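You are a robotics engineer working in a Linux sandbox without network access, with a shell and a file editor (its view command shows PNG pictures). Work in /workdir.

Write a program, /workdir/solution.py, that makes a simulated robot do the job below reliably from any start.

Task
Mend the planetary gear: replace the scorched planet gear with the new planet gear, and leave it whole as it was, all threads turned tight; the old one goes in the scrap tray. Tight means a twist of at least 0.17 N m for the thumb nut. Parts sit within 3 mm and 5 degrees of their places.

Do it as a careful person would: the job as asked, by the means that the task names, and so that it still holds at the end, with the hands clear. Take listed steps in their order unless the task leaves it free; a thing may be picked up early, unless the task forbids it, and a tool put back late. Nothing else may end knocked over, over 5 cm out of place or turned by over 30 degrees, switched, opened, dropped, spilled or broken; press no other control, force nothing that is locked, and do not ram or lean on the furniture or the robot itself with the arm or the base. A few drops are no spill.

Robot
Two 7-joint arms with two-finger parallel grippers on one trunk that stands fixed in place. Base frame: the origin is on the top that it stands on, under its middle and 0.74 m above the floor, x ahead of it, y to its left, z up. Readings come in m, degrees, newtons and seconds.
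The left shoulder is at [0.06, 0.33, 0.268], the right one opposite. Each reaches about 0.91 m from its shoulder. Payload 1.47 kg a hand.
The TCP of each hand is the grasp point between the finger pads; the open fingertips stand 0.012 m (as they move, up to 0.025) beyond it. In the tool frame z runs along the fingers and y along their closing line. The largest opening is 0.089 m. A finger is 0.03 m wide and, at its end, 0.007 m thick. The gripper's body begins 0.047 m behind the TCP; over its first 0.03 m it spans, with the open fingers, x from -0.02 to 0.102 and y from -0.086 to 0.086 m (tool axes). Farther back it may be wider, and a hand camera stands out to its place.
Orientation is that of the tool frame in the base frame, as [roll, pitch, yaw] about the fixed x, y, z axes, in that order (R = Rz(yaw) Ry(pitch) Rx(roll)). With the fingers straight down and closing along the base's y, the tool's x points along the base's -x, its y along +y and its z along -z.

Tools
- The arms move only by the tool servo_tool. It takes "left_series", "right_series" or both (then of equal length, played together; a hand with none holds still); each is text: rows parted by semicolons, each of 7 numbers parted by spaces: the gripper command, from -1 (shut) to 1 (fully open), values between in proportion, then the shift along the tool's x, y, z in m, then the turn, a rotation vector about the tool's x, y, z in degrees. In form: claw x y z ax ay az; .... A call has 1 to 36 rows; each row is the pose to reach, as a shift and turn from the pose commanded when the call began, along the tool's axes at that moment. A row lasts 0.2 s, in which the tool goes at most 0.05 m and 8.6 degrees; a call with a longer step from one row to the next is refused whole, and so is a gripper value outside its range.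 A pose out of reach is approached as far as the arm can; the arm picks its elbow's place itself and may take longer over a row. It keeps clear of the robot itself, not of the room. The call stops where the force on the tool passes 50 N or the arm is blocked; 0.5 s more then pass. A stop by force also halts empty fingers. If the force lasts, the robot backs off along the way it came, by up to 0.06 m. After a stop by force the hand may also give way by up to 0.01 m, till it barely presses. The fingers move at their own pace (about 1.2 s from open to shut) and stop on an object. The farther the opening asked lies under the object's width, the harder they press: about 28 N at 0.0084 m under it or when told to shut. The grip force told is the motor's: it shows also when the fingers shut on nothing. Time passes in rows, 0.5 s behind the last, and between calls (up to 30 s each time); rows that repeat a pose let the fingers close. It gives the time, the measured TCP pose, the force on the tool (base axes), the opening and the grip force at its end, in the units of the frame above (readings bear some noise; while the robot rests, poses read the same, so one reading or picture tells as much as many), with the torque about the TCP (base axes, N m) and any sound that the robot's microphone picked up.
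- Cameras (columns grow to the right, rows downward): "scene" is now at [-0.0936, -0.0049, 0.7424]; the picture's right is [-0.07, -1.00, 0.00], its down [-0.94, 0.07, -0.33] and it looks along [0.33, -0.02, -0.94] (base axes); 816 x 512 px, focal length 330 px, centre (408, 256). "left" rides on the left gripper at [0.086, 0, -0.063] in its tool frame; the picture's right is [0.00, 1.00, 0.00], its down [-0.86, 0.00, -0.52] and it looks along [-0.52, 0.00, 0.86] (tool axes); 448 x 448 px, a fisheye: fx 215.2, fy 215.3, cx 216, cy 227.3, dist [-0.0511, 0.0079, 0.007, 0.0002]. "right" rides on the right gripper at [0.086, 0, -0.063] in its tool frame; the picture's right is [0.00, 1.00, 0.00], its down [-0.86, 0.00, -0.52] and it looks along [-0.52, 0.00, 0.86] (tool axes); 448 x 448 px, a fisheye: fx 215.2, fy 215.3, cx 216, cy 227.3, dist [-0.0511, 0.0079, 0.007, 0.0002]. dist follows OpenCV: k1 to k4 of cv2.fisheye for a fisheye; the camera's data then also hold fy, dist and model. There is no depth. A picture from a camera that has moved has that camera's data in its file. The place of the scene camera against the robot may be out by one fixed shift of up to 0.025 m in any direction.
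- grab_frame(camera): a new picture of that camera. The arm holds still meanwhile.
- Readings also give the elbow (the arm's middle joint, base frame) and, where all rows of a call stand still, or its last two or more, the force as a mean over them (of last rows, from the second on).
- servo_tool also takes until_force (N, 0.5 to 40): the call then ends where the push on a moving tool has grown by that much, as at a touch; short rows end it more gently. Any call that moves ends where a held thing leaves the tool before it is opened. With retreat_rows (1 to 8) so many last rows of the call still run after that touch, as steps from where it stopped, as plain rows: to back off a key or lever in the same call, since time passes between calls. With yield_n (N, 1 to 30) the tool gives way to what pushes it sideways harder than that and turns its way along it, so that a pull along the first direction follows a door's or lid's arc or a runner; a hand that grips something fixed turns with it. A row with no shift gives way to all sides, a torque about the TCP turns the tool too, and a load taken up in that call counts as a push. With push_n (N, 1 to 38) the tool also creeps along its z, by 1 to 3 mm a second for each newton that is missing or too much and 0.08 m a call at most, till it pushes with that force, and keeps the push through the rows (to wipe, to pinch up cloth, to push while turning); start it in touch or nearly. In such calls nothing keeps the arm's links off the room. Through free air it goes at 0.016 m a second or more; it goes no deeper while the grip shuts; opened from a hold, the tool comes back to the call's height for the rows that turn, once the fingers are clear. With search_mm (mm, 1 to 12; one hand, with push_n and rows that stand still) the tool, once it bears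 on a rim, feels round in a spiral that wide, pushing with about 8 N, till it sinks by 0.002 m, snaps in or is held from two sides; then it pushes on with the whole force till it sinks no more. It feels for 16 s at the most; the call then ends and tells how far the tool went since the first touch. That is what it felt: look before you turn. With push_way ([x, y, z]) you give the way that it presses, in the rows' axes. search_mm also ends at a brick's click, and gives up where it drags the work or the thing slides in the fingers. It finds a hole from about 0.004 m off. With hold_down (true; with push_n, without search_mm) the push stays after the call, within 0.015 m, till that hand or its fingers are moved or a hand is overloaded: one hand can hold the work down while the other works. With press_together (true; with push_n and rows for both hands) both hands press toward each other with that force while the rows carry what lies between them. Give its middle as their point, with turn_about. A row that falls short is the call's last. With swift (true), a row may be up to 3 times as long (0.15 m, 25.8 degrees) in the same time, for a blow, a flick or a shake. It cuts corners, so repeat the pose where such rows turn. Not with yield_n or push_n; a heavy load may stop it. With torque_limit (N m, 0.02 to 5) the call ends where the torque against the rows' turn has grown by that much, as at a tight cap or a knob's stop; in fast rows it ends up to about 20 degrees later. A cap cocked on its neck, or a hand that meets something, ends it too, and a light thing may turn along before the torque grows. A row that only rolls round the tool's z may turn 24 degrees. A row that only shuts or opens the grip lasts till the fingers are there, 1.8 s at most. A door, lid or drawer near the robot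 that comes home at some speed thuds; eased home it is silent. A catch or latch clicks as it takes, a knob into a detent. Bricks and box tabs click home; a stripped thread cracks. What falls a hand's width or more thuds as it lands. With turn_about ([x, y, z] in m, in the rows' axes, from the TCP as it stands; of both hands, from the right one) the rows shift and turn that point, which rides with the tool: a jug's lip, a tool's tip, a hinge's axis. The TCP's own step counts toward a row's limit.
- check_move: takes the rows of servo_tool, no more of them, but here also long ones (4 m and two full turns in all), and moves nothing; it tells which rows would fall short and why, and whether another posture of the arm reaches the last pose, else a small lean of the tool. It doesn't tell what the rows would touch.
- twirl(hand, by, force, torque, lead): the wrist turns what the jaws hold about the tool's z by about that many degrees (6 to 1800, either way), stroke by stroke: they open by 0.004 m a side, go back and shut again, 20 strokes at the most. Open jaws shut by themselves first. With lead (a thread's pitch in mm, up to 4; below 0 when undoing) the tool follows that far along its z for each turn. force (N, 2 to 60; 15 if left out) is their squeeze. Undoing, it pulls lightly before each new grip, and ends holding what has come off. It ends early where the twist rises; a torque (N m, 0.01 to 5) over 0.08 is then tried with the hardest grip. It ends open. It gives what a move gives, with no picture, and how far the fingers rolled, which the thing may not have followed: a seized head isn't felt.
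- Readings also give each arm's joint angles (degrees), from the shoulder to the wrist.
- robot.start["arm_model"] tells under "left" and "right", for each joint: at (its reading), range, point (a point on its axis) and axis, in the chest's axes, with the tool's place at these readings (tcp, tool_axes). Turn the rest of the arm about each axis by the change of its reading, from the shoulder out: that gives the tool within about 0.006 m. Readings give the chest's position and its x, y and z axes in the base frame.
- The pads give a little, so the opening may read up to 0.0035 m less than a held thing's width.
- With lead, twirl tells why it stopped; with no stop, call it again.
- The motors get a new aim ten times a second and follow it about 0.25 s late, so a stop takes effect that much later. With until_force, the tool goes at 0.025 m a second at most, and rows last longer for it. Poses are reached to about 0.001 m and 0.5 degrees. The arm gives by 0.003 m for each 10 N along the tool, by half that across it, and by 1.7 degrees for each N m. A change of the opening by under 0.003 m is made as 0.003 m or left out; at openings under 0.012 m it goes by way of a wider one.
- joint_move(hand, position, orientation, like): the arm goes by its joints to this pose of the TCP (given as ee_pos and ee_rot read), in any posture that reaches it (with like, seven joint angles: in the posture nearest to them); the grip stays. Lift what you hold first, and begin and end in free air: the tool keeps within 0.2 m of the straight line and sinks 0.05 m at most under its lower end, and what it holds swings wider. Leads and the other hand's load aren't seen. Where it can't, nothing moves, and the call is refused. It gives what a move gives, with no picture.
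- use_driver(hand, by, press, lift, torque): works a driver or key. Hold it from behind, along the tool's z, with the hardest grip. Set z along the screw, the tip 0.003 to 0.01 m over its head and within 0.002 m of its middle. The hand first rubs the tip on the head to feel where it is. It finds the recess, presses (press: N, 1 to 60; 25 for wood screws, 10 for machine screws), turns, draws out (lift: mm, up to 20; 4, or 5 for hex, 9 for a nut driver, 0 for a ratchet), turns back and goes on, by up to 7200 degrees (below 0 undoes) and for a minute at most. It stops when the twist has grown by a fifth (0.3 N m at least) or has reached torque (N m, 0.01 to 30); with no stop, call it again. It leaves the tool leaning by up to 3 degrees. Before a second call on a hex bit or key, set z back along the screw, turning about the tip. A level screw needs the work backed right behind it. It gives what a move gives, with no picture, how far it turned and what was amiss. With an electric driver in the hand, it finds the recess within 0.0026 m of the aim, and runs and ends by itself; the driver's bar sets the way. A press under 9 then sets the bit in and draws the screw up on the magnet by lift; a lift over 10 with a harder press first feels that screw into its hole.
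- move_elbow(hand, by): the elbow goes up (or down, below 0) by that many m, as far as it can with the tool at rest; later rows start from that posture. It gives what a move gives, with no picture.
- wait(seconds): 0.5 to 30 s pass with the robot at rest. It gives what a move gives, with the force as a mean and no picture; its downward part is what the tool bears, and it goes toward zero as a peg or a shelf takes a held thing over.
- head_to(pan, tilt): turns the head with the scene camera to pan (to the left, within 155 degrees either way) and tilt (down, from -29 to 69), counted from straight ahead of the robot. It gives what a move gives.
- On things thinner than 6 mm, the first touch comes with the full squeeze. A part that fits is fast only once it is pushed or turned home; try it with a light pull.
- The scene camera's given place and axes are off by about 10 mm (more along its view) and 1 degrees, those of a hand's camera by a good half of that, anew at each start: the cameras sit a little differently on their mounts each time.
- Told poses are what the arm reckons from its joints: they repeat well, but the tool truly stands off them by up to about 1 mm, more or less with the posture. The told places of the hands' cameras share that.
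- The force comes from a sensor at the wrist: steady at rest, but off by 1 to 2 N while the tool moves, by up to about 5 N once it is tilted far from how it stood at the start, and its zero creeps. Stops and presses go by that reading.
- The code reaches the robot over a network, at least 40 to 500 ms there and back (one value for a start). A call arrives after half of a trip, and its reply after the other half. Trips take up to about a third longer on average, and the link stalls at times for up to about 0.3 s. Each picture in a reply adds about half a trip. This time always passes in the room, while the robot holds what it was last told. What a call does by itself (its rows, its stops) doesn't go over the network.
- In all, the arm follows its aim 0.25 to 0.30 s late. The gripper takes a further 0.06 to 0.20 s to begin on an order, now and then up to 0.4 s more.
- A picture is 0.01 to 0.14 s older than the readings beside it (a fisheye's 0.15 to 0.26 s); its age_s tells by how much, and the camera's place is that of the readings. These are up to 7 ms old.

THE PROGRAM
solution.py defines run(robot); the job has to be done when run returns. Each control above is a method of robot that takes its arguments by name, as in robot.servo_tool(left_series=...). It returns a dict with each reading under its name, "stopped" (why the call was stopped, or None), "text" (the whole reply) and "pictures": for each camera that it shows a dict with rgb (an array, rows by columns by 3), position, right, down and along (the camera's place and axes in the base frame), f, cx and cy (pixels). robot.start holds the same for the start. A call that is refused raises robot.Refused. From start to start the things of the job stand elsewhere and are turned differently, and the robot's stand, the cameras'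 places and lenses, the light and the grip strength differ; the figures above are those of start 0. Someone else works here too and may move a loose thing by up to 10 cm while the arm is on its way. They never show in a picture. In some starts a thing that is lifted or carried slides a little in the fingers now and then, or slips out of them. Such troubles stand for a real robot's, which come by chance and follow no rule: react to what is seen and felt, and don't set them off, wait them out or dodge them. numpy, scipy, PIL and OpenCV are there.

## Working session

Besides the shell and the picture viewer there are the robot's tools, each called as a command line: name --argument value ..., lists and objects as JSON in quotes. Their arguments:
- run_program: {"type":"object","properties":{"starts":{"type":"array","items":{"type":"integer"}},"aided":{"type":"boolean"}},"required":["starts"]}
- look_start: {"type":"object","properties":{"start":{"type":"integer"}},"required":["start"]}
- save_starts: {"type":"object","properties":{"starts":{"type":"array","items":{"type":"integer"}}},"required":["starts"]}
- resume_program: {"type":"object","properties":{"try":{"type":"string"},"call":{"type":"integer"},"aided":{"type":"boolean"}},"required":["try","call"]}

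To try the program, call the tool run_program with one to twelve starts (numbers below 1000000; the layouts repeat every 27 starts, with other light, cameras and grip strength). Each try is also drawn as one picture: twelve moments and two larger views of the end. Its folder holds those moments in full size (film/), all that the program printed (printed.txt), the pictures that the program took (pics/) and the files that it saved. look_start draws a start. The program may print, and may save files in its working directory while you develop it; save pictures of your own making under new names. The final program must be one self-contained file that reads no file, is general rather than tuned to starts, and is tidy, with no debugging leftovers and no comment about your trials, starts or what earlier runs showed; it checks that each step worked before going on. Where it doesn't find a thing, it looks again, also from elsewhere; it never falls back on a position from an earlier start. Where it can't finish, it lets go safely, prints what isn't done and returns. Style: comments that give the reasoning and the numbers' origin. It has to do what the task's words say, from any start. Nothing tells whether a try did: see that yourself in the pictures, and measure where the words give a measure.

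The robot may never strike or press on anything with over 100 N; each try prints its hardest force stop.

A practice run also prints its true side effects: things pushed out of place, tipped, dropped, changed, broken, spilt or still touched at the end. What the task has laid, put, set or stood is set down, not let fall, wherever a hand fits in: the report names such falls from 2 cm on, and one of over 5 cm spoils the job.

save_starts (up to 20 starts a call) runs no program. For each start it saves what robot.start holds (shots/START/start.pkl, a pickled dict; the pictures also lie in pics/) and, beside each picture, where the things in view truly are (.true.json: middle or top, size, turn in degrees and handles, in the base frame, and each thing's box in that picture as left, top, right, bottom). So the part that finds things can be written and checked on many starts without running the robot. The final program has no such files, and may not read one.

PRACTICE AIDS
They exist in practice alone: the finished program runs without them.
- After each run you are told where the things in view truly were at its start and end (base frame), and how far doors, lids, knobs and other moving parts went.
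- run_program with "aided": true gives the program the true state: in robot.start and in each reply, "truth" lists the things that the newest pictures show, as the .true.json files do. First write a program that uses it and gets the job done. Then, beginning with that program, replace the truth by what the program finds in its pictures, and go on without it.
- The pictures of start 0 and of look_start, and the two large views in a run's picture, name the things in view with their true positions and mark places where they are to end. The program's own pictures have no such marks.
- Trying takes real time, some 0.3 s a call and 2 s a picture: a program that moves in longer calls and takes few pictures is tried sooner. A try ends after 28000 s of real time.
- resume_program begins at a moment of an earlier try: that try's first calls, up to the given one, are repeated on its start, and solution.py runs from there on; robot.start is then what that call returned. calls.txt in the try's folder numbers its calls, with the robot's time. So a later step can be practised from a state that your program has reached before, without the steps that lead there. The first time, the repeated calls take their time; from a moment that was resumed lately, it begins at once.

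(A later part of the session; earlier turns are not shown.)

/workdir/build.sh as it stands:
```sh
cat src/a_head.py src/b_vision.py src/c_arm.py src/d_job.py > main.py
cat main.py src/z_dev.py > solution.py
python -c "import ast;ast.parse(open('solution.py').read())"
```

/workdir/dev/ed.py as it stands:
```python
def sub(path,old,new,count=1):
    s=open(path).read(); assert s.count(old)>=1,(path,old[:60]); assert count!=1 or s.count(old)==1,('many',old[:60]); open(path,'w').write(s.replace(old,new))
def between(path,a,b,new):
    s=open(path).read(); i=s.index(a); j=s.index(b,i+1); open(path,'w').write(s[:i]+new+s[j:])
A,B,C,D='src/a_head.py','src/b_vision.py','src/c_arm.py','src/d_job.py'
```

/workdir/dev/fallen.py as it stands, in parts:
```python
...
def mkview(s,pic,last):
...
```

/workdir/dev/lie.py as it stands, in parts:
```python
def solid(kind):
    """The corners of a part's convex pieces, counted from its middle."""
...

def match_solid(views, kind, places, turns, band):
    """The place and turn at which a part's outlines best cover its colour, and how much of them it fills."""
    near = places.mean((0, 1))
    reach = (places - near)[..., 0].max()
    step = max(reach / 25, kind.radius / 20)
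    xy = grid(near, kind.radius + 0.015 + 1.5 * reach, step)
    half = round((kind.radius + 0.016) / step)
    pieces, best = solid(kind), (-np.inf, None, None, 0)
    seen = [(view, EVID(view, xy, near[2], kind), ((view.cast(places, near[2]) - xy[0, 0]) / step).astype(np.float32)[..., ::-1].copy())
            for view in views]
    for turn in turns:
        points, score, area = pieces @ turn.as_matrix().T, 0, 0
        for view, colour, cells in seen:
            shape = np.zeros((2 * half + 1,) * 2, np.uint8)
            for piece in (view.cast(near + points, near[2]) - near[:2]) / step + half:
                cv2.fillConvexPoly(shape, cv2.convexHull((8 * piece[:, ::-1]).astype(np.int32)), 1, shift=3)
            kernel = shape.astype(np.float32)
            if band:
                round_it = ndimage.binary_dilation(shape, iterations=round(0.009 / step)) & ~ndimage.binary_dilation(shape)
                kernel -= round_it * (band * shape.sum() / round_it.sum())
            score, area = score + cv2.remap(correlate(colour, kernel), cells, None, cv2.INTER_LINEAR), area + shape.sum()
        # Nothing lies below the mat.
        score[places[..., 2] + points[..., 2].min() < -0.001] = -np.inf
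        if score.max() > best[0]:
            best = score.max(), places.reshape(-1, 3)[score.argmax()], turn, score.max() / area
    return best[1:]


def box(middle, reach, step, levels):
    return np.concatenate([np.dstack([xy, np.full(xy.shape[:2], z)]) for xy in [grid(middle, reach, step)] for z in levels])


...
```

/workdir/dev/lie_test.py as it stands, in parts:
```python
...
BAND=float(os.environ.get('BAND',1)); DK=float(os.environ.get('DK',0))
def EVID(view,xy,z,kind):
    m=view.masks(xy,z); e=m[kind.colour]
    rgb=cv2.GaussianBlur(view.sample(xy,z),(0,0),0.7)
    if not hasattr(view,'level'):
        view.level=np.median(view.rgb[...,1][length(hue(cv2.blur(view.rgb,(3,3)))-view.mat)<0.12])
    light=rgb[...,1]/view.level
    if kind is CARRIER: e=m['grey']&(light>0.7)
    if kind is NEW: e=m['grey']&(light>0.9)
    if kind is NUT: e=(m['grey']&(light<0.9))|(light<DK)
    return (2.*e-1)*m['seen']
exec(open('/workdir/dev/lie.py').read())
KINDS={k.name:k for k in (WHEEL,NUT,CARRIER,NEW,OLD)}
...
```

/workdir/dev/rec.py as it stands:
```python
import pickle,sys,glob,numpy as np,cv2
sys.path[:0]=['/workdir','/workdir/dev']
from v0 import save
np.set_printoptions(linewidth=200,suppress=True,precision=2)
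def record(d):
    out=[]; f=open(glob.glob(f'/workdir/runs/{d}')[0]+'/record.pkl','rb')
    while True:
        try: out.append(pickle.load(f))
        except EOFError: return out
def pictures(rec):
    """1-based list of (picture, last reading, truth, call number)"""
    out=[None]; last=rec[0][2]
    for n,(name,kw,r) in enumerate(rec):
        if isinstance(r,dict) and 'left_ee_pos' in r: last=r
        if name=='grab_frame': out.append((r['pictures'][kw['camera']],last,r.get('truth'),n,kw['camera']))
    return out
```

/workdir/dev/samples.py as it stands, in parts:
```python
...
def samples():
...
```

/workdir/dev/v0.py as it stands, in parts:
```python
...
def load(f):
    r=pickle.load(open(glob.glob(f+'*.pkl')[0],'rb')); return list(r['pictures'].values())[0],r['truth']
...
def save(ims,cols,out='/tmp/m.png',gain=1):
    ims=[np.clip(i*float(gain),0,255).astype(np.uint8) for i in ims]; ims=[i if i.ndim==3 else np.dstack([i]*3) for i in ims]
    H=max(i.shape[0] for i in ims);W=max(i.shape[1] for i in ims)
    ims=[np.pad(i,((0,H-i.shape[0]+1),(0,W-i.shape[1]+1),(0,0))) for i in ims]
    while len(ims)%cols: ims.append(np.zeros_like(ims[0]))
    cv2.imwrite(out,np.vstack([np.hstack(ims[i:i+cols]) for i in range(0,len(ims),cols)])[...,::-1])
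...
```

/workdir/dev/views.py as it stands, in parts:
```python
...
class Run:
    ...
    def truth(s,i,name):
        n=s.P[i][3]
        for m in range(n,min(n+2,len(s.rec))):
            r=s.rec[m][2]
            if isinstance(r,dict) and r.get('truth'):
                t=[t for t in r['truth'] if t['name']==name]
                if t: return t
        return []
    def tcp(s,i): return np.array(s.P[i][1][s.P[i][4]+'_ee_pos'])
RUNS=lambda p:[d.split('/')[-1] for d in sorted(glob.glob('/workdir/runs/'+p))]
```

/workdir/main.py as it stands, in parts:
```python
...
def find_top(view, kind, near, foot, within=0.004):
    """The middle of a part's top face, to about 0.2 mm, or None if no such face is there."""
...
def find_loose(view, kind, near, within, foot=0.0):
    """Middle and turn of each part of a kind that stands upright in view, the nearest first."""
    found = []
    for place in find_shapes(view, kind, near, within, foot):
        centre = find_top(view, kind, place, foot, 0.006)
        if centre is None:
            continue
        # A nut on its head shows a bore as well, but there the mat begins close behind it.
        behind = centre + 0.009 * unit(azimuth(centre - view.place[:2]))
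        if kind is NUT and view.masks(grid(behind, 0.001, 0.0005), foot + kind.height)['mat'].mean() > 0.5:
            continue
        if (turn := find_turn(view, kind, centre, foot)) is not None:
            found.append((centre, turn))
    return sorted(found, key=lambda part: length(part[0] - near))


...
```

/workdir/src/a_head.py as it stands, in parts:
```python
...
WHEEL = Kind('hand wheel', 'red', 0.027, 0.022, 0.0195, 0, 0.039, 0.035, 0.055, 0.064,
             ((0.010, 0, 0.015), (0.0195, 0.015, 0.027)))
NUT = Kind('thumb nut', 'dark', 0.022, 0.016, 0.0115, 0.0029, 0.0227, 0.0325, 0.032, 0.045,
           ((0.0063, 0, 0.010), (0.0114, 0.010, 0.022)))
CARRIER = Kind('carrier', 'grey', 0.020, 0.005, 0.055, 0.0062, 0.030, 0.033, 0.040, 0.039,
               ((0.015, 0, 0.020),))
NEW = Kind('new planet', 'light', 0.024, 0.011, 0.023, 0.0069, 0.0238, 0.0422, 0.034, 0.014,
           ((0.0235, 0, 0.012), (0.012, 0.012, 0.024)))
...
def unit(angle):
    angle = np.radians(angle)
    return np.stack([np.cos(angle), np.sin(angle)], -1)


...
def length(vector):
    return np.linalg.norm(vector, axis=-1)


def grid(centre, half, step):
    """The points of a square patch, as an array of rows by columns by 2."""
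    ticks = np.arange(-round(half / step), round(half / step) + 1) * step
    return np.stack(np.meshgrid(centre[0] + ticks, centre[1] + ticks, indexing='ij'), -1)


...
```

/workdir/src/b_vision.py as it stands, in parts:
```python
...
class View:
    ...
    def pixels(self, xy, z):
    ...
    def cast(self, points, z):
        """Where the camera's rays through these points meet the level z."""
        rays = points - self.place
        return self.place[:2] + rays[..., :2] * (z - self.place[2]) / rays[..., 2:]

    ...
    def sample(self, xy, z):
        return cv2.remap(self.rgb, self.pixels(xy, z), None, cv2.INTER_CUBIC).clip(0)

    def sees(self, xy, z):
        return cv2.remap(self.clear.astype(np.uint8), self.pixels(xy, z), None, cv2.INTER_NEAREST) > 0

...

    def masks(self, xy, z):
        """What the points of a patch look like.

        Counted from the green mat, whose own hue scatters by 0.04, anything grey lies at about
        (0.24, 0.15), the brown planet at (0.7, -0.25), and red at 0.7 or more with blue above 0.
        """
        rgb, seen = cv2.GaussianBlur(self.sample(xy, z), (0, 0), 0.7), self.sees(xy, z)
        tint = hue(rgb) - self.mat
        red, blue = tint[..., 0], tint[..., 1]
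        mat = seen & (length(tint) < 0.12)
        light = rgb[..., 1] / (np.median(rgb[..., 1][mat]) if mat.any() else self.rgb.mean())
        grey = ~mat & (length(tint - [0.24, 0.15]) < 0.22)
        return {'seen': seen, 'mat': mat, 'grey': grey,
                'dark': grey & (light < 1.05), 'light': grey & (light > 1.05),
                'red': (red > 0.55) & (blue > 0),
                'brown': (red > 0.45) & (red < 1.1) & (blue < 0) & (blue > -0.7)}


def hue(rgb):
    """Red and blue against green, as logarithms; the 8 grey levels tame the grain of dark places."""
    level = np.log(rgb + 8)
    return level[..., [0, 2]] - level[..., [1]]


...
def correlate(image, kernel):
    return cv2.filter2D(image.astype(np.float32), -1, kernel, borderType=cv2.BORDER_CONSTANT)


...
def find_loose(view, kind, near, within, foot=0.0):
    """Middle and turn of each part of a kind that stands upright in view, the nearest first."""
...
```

View /tmp/m.png

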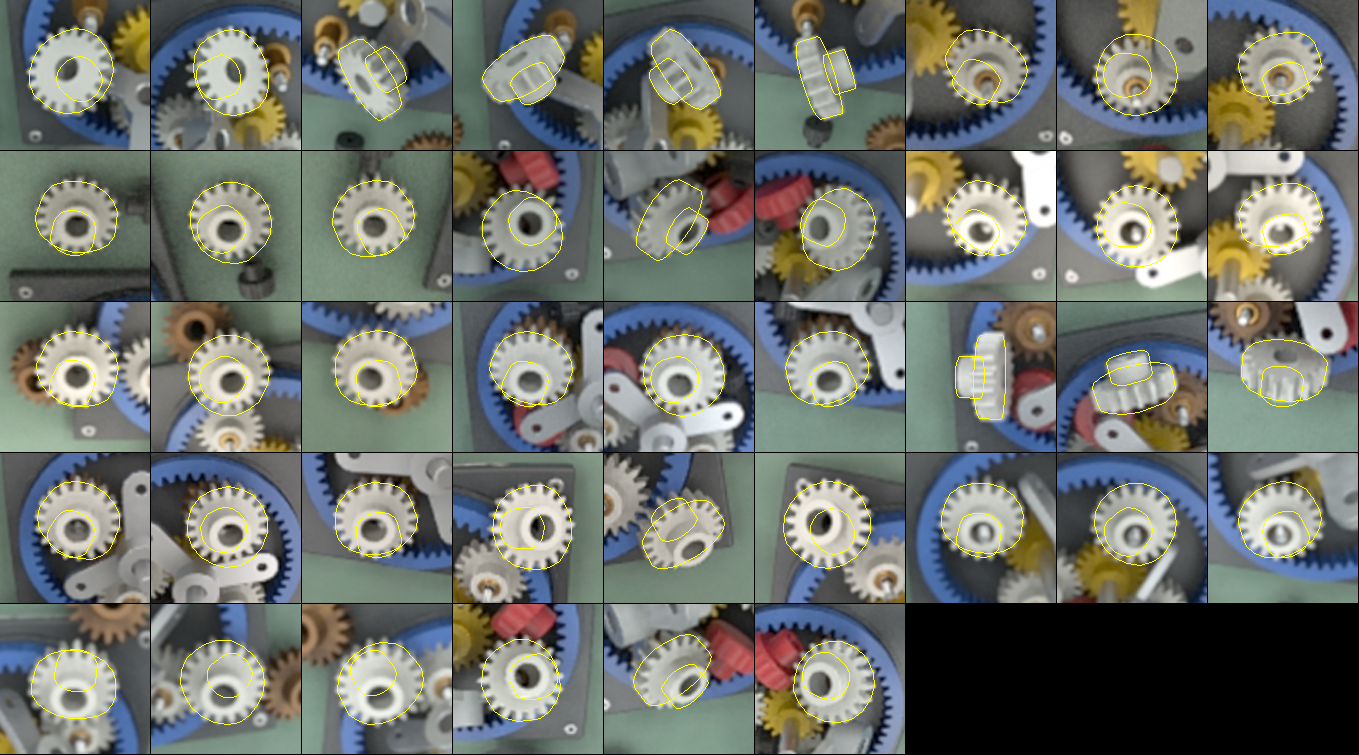

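```bash
cd /workdir && python - <<'E'
import sys; sys.path.insert(0,'dev')
from ed import *
between('dev/lie.py',"def match_solid(","def box(",'''def match_solid(views, kind, places, turns, coarse):
    """The place and turn at which a part's outlines best cover its colour, and how much of them it fills."""
    near = places.mean((0, 1))
    reach = (places - near)[..., 0].max()
    step = max(reach / 25, kind.radius / RES)
    xy = grid(near, kind.radius + 0.015 + 1.5 * reach, step)
    half = round((kind.radius + 0.016) / step)

    def shadow(view, pieces):
        image = np.zeros((2 * half + 1,) * 2, np.uint8)
        for piece in (view.cast(near + pieces, near[2]) - near[:2]) / step + half:
            cv2.fillConvexPoly(image, cv2.convexHull((8 * piece[:, ::-1]).astype(np.int32)), 1, shift=3)
        return image

    seen = [(view, EVID(view, xy, near[2], kind), np.log(view.sample(xy, near[2]).mean(-1) + 8),
             ((view.cast(places, near[2]) - xy[0, 0]) / step)[..., ::-1].astype(np.float32)) for view in views]
    pieces, circle, best = solid(kind), np.c_[unit(np.arange(0, 360, 20)), np.zeros(18)], (-np.inf, None, None, 0)
    for turn in turns:
        axes = turn.as_matrix()
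        points, fill, bore, area = pieces @ axes.T, 0, 0, 0
        for view, colour, brightness, cells in seen:
            shape = shadow(view, points)
            kernel = shape.astype(np.float32)
            if coarse:
                band = ndimage.binary_dilation(shape, iterations=round(0.009 / step)) & ~ndimage.binary_dilation(shape)
                kernel -= band * (shape.sum() / band.sum())
            elif kind.bore:
                facing = axes[:, 2] @ (view.place - near) / length(view.place - near)
                mouth, face = (shadow(view, (circle * r + [0, 0, np.sign(facing) * kind.height / 2])[None] @ axes.T)
                               for r in (kind.bore, kind.bore + 0.0035))
                contrast = correlate(brightness, (face - mouth) / max((face - mouth).sum(), 1) - mouth / mouth.sum())
                bore += cv2.remap(contrast.clip(max=CLIP), cells, None, cv2.INTER_LINEAR) * mouth.sum()
            fill += cv2.remap(correlate(colour, kernel), cells, None, cv2.INTER_LINEAR)
            area += shape.sum()
        # Nothing lies below the mat.
        score = np.where(places[..., 2] + points[..., 2].min() < -0.001, -np.inf, fill + W * bore)
        if score.max() > best[0]:
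            best = score.max(), places.reshape(-1, 3)[score.argmax()], turn, fill.flat[score.argmax()] / area
    return best[1:]


''')
sub('dev/lie_test.py',"def EVID(","W=float(os.environ.get('W',4)); CLIP=float(os.environ.get('CLIP',0.7)); RES=float(os.environ.get('RES',20))\ndef EVID(")
E
W=4 python dev/lie_test.py 'new planet' > /tmp/a; W=10 python dev/lie_test.py 'new planet' >/tmp/b; paste /tmp/a /tmp/b | cut -c1-170;  W=6 python dev/lie_test.py 'scorched planet'; W=6 python dev/lie_test.py 'carrier'
```

```text
r 48 z42 tilt132 | err [0. 0. 1.] tilt 133 share 0.59 1.23 1.6s	r 48 z42 tilt132 | err [1. 0. 1.] tilt 140 share 0.56 1.23 1.2s
r 59 z54 tilt 92 | err [0. 1. 3.] tilt  91 share 0.82 1.18 1.1s	r 59 z54 tilt 92 | err [-1.  1.  1.] tilt  90 share 0.78 1.18 1.1s
r 46 z26 tilt  0 | err [1. 2. 1.] tilt   0 share 0.47 1.12 1.1s	r 46 z26 tilt  0 | err [1. 2. 0.] tilt   0 share 0.47 1.12 1.1s
r139 z12 tilt  0 | err [-1.  2.  3.] tilt   4 share 0.49 1.05 1.1s	r139 z12 tilt  0 | err [-1.  2.  3.] tilt   4 share 0.49 1.05 1.1s
r 47 z55 tilt 36 | err [-0.  0.  2.] tilt  35 share 0.56 1.38 1.1s	r 47 z55 tilt 36 | err [-0.  0.  2.] tilt  35 share 0.56 1.38 1.1s
r 42 z44 tilt 11 | err [-1. -1.  3.] tilt  10 share 0.59 1.26 1.1s	r 42 z44 tilt 11 | err [-1. -1.  1.] tilt   5 share 0.60 1.26 1.1s
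r 92 z44 tilt  6 | err [0. 0. 3.] tilt   9 share 0.53 1.29 1.1s	r 92 z44 tilt  6 | err [0. 0. 3.] tilt   9 share 0.53 1.29 1.1s
r 47 z61 tilt  5 | err [ 1. -0.  4.] tilt   7 share 0.59 1.40 1.1s	r 47 z61 tilt  5 | err [ 1. -0.  4.] tilt   7 share 0.59 1.40 1.1s
r 69 z45 tilt104 | err [-0.  0.  0.] tilt 102 share 0.61 1.36 1.1s	r 69 z45 tilt104 | err [-0. -1.  0.] tilt 106 share 0.59 1.36 1.1s
r 48 z51 tilt  4 | err [-0. -1.  2.] tilt   7 share 0.54 1.27 1.1s	r 48 z51 tilt  4 | err [-0. -1.  2.] tilt   7 share 0.54 1.27 1.1s
r 93 z35 tilt 31 | err [-0.  0.  2.] tilt  23 share 0.50 1.02 1.2s	r 93 z35 tilt 31 | err [-0.  0.  1.] tilt  24 share 0.51 1.02 1.1s
r 45 z36 tilt  5 | err [ 0. -0.  1.] tilt   7 share 0.61 1.19 1.4s	r 45 z36 tilt  5 | err [ 0. -0.  1.] tilt   4 share 0.61 1.19 1.1s
r 69 z42 tilt  0 | err [-0.  0.  3.] tilt   4 share 0.43 0.98 1.6s	r 69 z42 tilt  0 | err [-0.  0.  2.] tilt   9 share 0.43 0.98 1.2s
r 46 z55 tilt 33 | err [-1. -0.  2.] tilt  28 share 0.54 1.43 1.2s	r 46 z55 tilt 33 | err [-1. -0.  2.] tilt  28 share 0.54 1.43 1.1s
r 44 z26 tilt  0 | err [-4. -4.  1.] tilt  42 share 0.62 1.02 1.1s
r 66 z42 tilt  0 | err [ 0. -0. -1.] tilt   5 share 0.74 1.42 1.1s
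r 46 z26 tilt  0 | err [ 3.  6. -1.] tilt  37 share 0.44 0.92 1.2s
r 73 z42 tilt  0 | err [ 2.  2. -5.] tilt 166 share 0.56 1.21 1.2s
r 44 z26 tilt  0 | err [-1.  8. -1.] tilt  71 share 0.34 0.58 1.1s
r101 z25 tilt 41 | err [-1. -1.  2.] tilt  41 share 0.68 0.99 1.3s
r 44 z37 tilt  6 | err [-1.  0.  0.] tilt   5 share 0.70 1.22 1.2s
r 45 z26 tilt  0 | err [-3. -4.  2.] tilt  39 share 0.60 1.00 1.2s
r 97 z34 tilt 27 | err [-0.  0.  1.] tilt  21 share 0.56 1.22 1.2s
r 28 z39 tilt116 | err [-79.   3. -14.] tilt  17 share 0.32 0.76 2.0s
r 36 z53 tilt 51 | err [-10.   1.   4.] tilt  50 share 0.36 1.00 2.2s
r 33 z59 tilt 50 | err [-13.   3.   2.] tilt  51 share 0.40 0.74 2.3s
r 32 z63 tilt 48 | err [-6. -1. -5.] tilt  47 share 0.59 0.87 2.2s
r 12 z64 tilt  0 | err [-13.   1.  -1.] tilt   2 share 0.56 0.99 2.2s
r 11 z54 tilt  6 | err [ 7. 10.  1.] tilt   7 share 0.70 1.41 2.2s
r 11 z48 tilt  0 | err [ 3. 10.  3.] tilt   4 share 0.67 1.30 2.1s
r  7 z86 tilt 38 | err [ 6. -7. -7.] tilt  39 share 0.59 0.80 2.0s
r 27 z64 tilt 51 | err [-6.  0. -9.] tilt  55 share 0.57 1.23 2.0s
```

View /tmp/m.png

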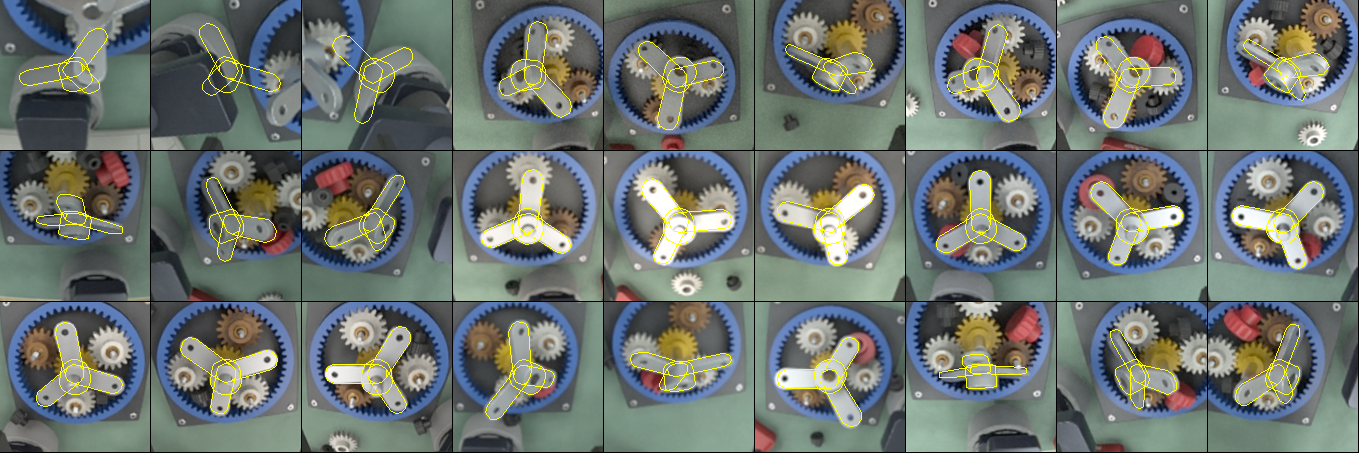

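```bash
cd /workdir && W=10 python dev/lie_test.py 'hand wheel' > /tmp/w &
cd /workdir; W=10 python dev/lie_test.py 'scorched planet' | cut -c1-70; wait; cat /tmp/w | cut -c1-70; W=10 DK=0 python dev/lie_test.py 'thumb nut' | cut -c1-66 > /tmp/a & W=10 DK=0.6 python dev/lie_test.py 'thumb nut' | cut -c18-66 >/tmp/b; wait; paste /tmp/a /tmp/b
```

```text
r 44 z26 tilt  0 | err [-1. -6.  3.] tilt  45 share 0.51 1.02 1.1s
r 66 z42 tilt  0 | err [ 0. -0. -1.] tilt   5 share 0.74 1.42 1.2s
r 46 z26 tilt  0 | err [ 3.  6. -1.] tilt  37 share 0.44 0.92 1.1s
r 73 z42 tilt  0 | err [ 1.  1. -4.] tilt 177 share 0.49 1.21 1.1s
r 44 z26 tilt  0 | err [ 5. -4.  3.] tilt  37 share -0.02 0.58 1.1s
r101 z25 tilt 41 | err [-1.  0.  2.] tilt  30 share 0.58 0.99 1.1s
r 44 z37 tilt  6 | err [-1.  0.  0.] tilt   5 share 0.70 1.22 1.1s
r 45 z26 tilt  0 | err [-1. -6.  3.] tilt  42 share 0.55 1.00 1.1s
r 97 z34 tilt 27 | err [ 1. -1.  1.] tilt  19 share 0.55 1.22 1.1s
r  0 z79 tilt  0 | err [-1.  1.  0.] tilt   4 share 0.99 1.16 0.7s
r178 z14 tilt180 | err [-1.  1.  1.] tilt 175 share 0.95 1.15 0.7s
r 49 z34 tilt107 | err [ 1. -0.  1.] tilt 110 share 0.90 1.39 0.7s
r154 z20 tilt 90 | err [0. 1. 1.] tilt  87 share 0.90 1.00 0.7s
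r 45 z30 tilt 65 | err [1. 0. 1.] tilt  57 share 0.90 1.17 0.7s
r  5 z85 tilt 24 | err [1. 0. 0.] tilt  18 share 0.97 1.18 0.7s
r 39 z31 tilt 77 | err [-2. -1.  0.] tilt  64 share 0.88 1.31 0.7s
r  2 z85 tilt 16 | err [-1. -0.  0.] tilt   9 share 0.97 1.21 0.7s
r197 z17 tilt 58 | err [-0. -1. -2.] tilt  56 share 0.96 0.97 0.7s
r 44 z34 tilt141 | err [ 1. -3. -5.] tilt  25 share 0.83 1.40 0.9s
r 45 z34 tilt110 | err [-0.  0.  3.] tilt 119 share 0.78 1.24 1.0s
r  0 z79 tilt  0 | err [-1. -0.  0.] tilt   4 share 0.99 1.16 0.7s
r 75 z44 tilt  0 | err [-0.  0. -2.] tilt   0 share 1.00 1.85 0.7s
r199 z17 tilt 58 | err [ 1.  1. -2.] tilt  55 share 0.95 0.85 0.7s
r 46 z33 tilt145 | err [ 0.  2. -6.] tilt  20 share 0.82 1.34 0.8s
r 66 z49 tilt 98 | err [ 1. -1.  2.] tilt 102 share 0.95 1.58 0.7s
r128 z11 tilt180 | err [-74.  67.  15.] tilt  96 share 0.97 1.22 2	| err [-47. -68.   0.] tilt   7 share 0.99 1.19 1
r154 z11 tilt 90 | err [ 26. -87.   8.] tilt 129 share 0.99 1.10 1	| err [ 24. -87.   5.] tilt  32 share 1.00 1.03 1
r403 z11 tilt 90 | err [-1. -0.  0.] tilt  83 share 0.54 0.69 1.9s	| err [-1.  1.  0.] tilt  92 share 0.91 1.12 2.2s
r191 z10 tilt 64 | err [-1.  2. -0.] tilt  64 share 0.55 0.69 2.0s	| err [-1.  1. -0.] tilt  59 share 0.92 1.19 2.0s
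r115 z10 tilt 64 | err [-81.  -9.  13.] tilt  93 share 0.99 1.30 2	| err [-42. -35.  10.] tilt  15 share 1.00 1.02 2
r222 z11 tilt 90 | err [ 1. -1.  4.] tilt 147 share 0.57 0.75 2.0s	| err [ 2. -1.  4.] tilt 149 share 0.77 1.01 2.0s
r168 z11 tilt 90 | err [-46.  -6.  83.] tilt  34 share 0.26 0.72 2	| err [74. 12. 62.] tilt 174 share 0.24 1.10 2.0s
r282 z11 tilt 90 | err [1. 1. 1.] tilt  90 share 0.70 0.98 2.1s	| err [ 8. -3.  4.] tilt 135 share 0.93 1.43 2.0s
r163 z11 tilt180 | err [10. 80.  2.] tilt  40 share 1.00 1.00 2.2s	| err [-10. -73.   4.] tilt 119 share 0.75 1.02 2
r145 z11 tilt180 | err [ 33. -82.   5.] tilt 139 share 1.00 1.14 2	| err [-0.  0.  0.] tilt 180 share 0.98 1.09 2.2s
r109 z11 tilt 90 | err [-26. -74.   1.] tilt  19 share 1.00 1.19 2	| err [ 34. -21.   2.] tilt  40 share 0.99 1.31 2
r152 z11 tilt180 | err [-68.  69.   2.] tilt  98 share 1.00 1.06 3	| err [0. 1. 0.] tilt 180 share 0.93 1.01 2.6s
r166 z11 tilt180 | err [-4. 80.  3.] tilt 155 share 0.99 0.95 2.9s	| err [-48. -60.   0.] tilt   9 share 1.00 1.09 2
r209 z11 tilt 90 | err [-2.  1.  4.] tilt 155 share 0.69 1.01 2.8s	| err [-2.  7.  2.] tilt   9 share 0.99 0.98 2.6s
r151 z11 tilt 90 | err [29. 85.  1.] tilt  26 share 1.00 1.07 2.8s	| err [-1.  0.  0.] tilt  90 share 0.94 1.15 2.8s
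r200 z10 tilt 64 | err [ 0.  0. -0.] tilt  64 share 0.55 0.66 2.8s	| err [-1.  0. -0.] tilt  65 share 0.91 1.01 2.9s
r184 z11 tilt180 | err [ 2. 97.  1.] tilt  28 share 1.00 1.04 2.6s	| err [-35. -50.   3.] tilt 164 share 0.92 1.10 2
r148 z11 tilt180 | err [-38.  41.   3.] tilt 153 share 0.99 1.14 2	| err [-75.  58.  20.] tilt  17 share 0.93 0.87 2
```

View /tmp/m.png

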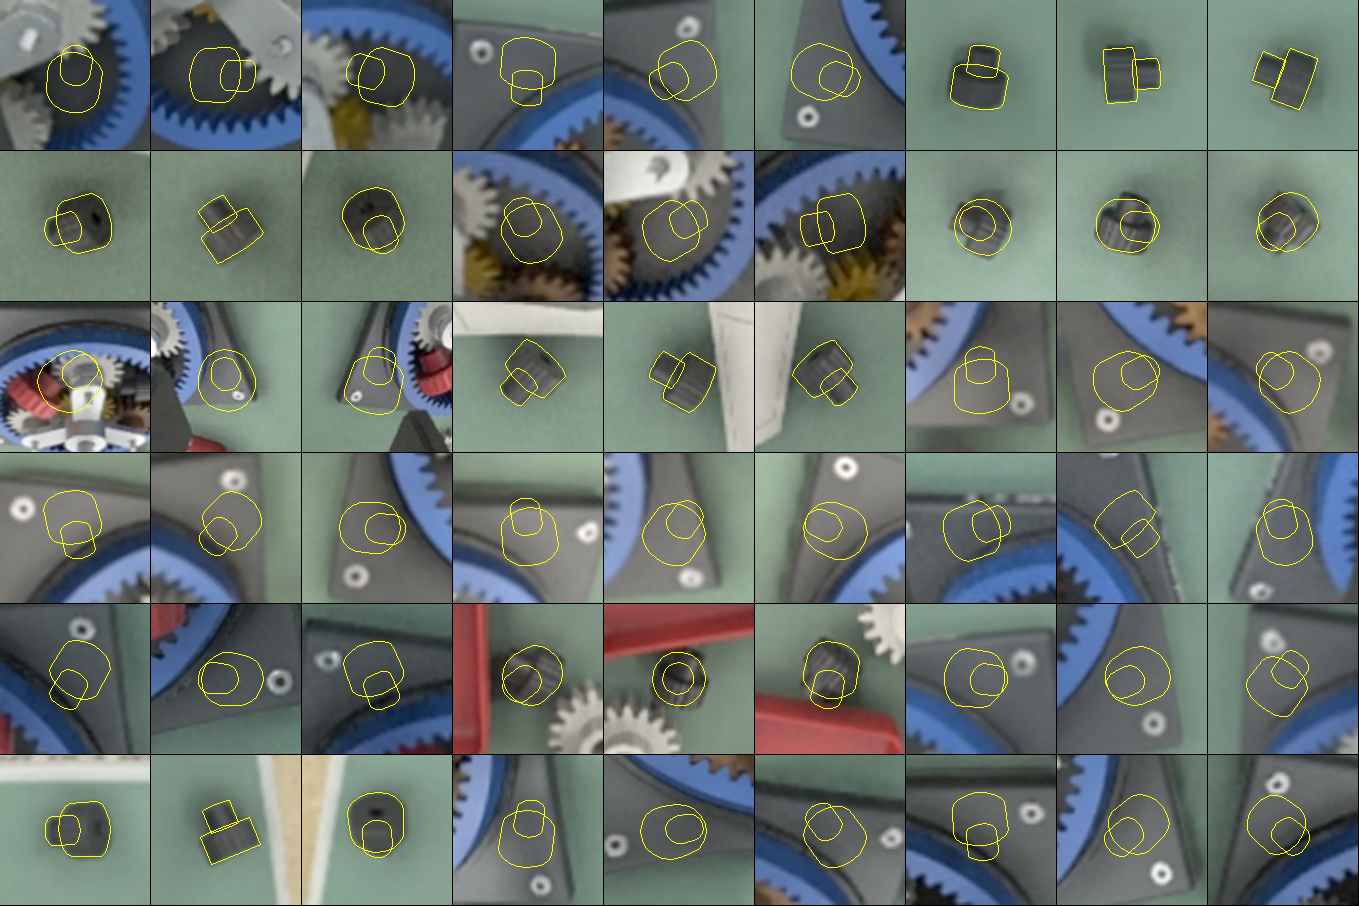

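```bash
cd /workdir && cat > /tmp/t4.py <<'E'
import sys; sys.path.insert(0,'/workdir/dev')
from views import *
import collections
res=collections.defaultdict(list)
names={WHEEL:'hand wheel',NUT:'thumb nut',CARRIER:'planet carrier',NEW:'planet gear'}
for d in RUNS('021_*'):
    R=Run(d)
    for i in range(12,len(R.P),2):
        if R.P[i][4]!=R.hand or R.P[i][1][R.hand+'_finger_gap']<0.035: continue
        v=R.view(i); tcp=R.tcp(i)
        for kind,name in names.items():
            T=[np.array(t['centre']) for t in R.truth(i,name) if t['centre'][2]<0.015 and t['tilt']<3]
            F=find_loose(v,kind,tcp[:2],0.15)
            tol=0.014 if kind is CARRIER else 0.003
            for t in T:
                if length(t[:2]-tcp[:2])<0.09 and v.sees(grid(t,0.01,0.005),0.02).all(): res[name,'hit'].append(any(length(f[0]-t[:2])<tol for f in F))
            for f in F:
                if not any(length(f[0]-t[:2])<tol+0.002 for t in T): res[name,'false'].append(length(f[0]-R.centre))
for k,v in sorted(res.items()): print(k,len(v),sum(v) if k[1]=='hit' else np.round(np.percentile(v,[0,50,90,100]),3))
E
python /tmp/t4.py
python - <<'E'
import sys; sys.path.insert(0,'dev')
from ed import *
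between(B,"        mat = seen & (length(tint) < 0.12)","                'red':",'''        mat = seen & (length(tint) < 0.12)
        light = rgb[..., 1] / (np.median(rgb[..., 1][mat]) if mat.mean() > 0.1 else self.mat_level())
        grey = ~mat & (length(tint - [0.24, 0.15]) < 0.22)
        return {'seen': seen, 'mat': mat, 'steel': grey & (light > 0.7), 'white': grey & (light > 0.95),
                'black': grey & (light < 0.95) | (light < 0.55),
''')
sub(B,'''    def masks(self, xy, z):''','''    def mat_level(self):
        """How bright the mat is over the whole picture."""
        rgb = cv2.resize(self.rgb, None, fx=0.25, fy=0.25, interpolation=cv2.INTER_AREA)
        mat = length(hue(rgb) - self.mat) < 0.12
        return np.median(rgb[..., 1][mat]) if mat.any() else rgb.mean()

    def masks(self, xy, z):''')
sub(A,"'thumb nut', 'dark'","'thumb nut', 'black'"); sub(A,"'carrier', 'grey'","'carrier', 'steel'"); sub(A,"'new planet', 'light'","'new planet', 'white'")
E
sh build.sh; python /tmp/t4.py
```

```text
('hand wheel', 'hit') 113 92
('planet carrier', 'hit') 10 10
('planet gear', 'hit') 17 17
('thumb nut', 'false') 70 [0.07 0.1  0.13 0.3 ]
('thumb nut', 'hit') 55 55
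('hand wheel', 'hit') 113 92
('planet carrier', 'hit') 10 10
('planet gear', 'hit') 17 17
('thumb nut', 'false') 150 [0.07 0.14 0.27 0.3 ]
('thumb nut', 'hit') 55 55
```

```bash
cd /workdir && python - <<'E'
import sys; sys.path.insert(0,'dev')
from ed import *
sub(B,"'black': grey & (light < 0.95) | (light < 0.55),","'black': grey & (light < 0.95) | mat & (light < 0.55),")
E
sh build.sh; cat > /tmp/t5.py <<'E'
import sys; sys.path.insert(0,'/workdir/dev')
from views import *
ims=[];miss=[]
def crop(v,c,z):
    u=v.pixels(np.array(c[:2]),z); return cv2.resize(cv2.getRectSubPix(v.picture['rgb'],(70,70),tuple(map(float,u))),(110,110))
for d in RUNS('021_*'):
    R=Run(d)
    for i in range(12,len(R.P),2):
        if R.P[i][4]!=R.hand or R.P[i][1][R.hand+'_finger_gap']<0.035: continue
        v=R.view(i); tcp=R.tcp(i)
        T=[np.array(t['centre']) for t in R.truth(i,'thumb nut') if t['centre'][2]<0.015 and t['tilt']<3]
        for f in find_loose(v,NUT,tcp[:2],0.15):
            if not any(length(f[0]-t[:2])<0.005 for t in T) and abs(f[0]-R.centre).max()>0.095: ims.append(crop(v,f[0],0.022))
        for t in R.truth(i,'hand wheel'):
            c=np.array(t['centre'])
            if c[2]<0.015 and length(c[:2]-tcp[:2])<0.09 and v.sees(grid(c,0.01,0.005),0.02).all() and not any(length(f[0]-c[:2])<0.003 for f in find_loose(v,WHEEL,tcp[:2],0.15)):
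                im=crop(v,c,0.02); cv2.putText(im,'%d'%(length(c[:2]-tcp[:2])*1e3),(3,14),0,0.5,(255,255,0),1); miss.append(im)
print(len(ims),len(miss)); save(ims[:36]+miss[:24],12)
E
python /tmp/t5.py
```

```text
44 21
```

View /tmp/m.png

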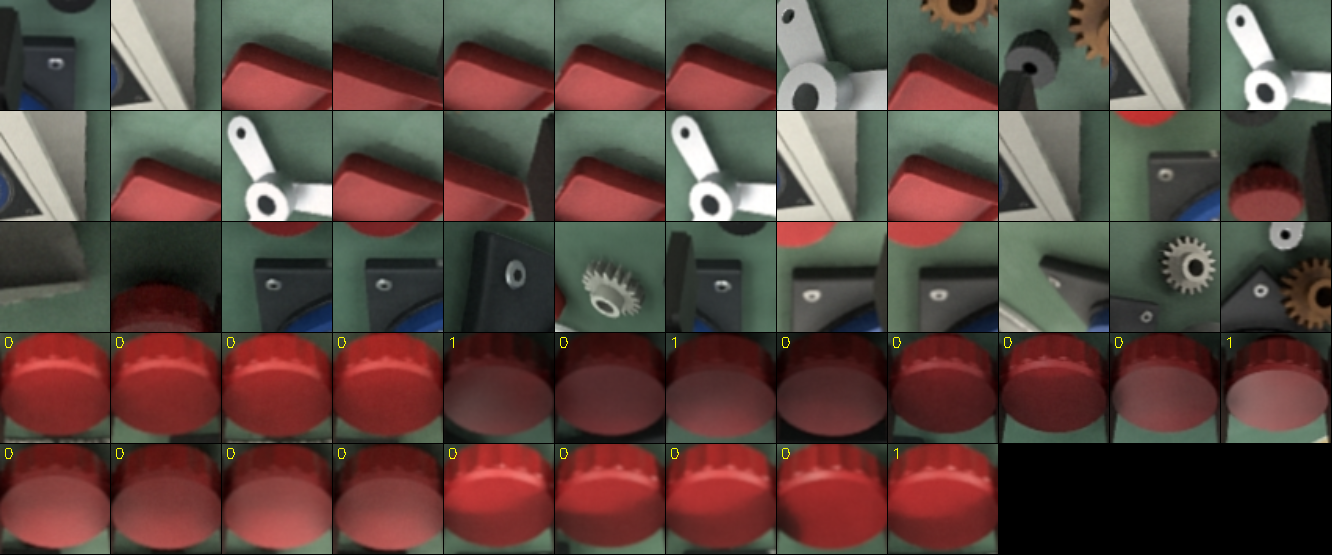

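```bash
cd /workdir && python - <<'E'
import sys; sys.path.insert(0,'dev')
from ed import *
sub(B,"'black': grey & (light < 0.95) | mat & (light < 0.55),","'black': grey & (light < 1.05), 'shade': light < 0.6,")
between(B,"        # A nut on its head shows","        if (turn := find_turn",'''        # A nut on its head shows a bore as well, but no wide face round it.
        face = centre + unit(np.arange(0, 360, 10))[:, None] * np.linspace(0.007, 0.01, 4)[:, None]
        if kind is NUT and view.masks(face, foot + kind.height)['black'].mean() < 0.8:
            continue
''')
E
sh build.sh; python /tmp/t4.py; cat > /tmp/t6.py <<'E'
import sys; sys.path.insert(0,'/workdir/dev')
from fallen import mkview,save,pickle
from main import *
S=pickle.load(open('/workdir/dev/samples.pkl','rb'))
for s in S:
    if s['name']=='thumb nut' and s['t'][2]<0.013 and s['t'][3]>170:
        out=[]
        for p in s['pics'][1:]:
            v=mkview(s,*p); c=find_top(v,NUT,s['t'][:2],0,0.006)
            if c is not None:
                face = c + unit(np.arange(0, 360, 10))[:, None] * np.linspace(0.007, 0.01, 4)[:, None]
                out.append(round(v.masks(face,0.022)['black'].mean(),2))
        print(out)
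E
python /tmp/t6.py
```

```text
('hand wheel', 'hit') 113 92
('planet carrier', 'hit') 10 10
('planet gear', 'hit') 17 17
('thumb nut', 'false') 37 [0.07 0.11 0.12 0.13]
('thumb nut', 'hit') 55 55
[np.float64(0.55), np.float64(0.56), np.float64(0.51), np.float64(0.55), np.float64(0.5)]
[]
[np.float64(0.65), np.float64(0.69), np.float64(0.56), np.float64(0.58), np.float64(0.43)]
[np.float64(0.55), np.float64(0.58), np.float64(0.54), np.float64(0.51), np.float64(0.56)]
[np.float64(0.53), np.float64(0.6), np.float64(0.6), np.float64(0.51), np.float64(0.51)]
[np.float64(0.56), np.float64(0.49), np.float64(0.51), np.float64(0.5), np.float64(0.46)]
[np.float64(0.14), np.float64(0.6), np.float64(0.61), np.float64(0.42), np.float64(0.42)]
[]
[np.float64(0.58), np.float64(0.6), np.float64(0.59), np.float64(0.46), np.float64(0.58)]
```

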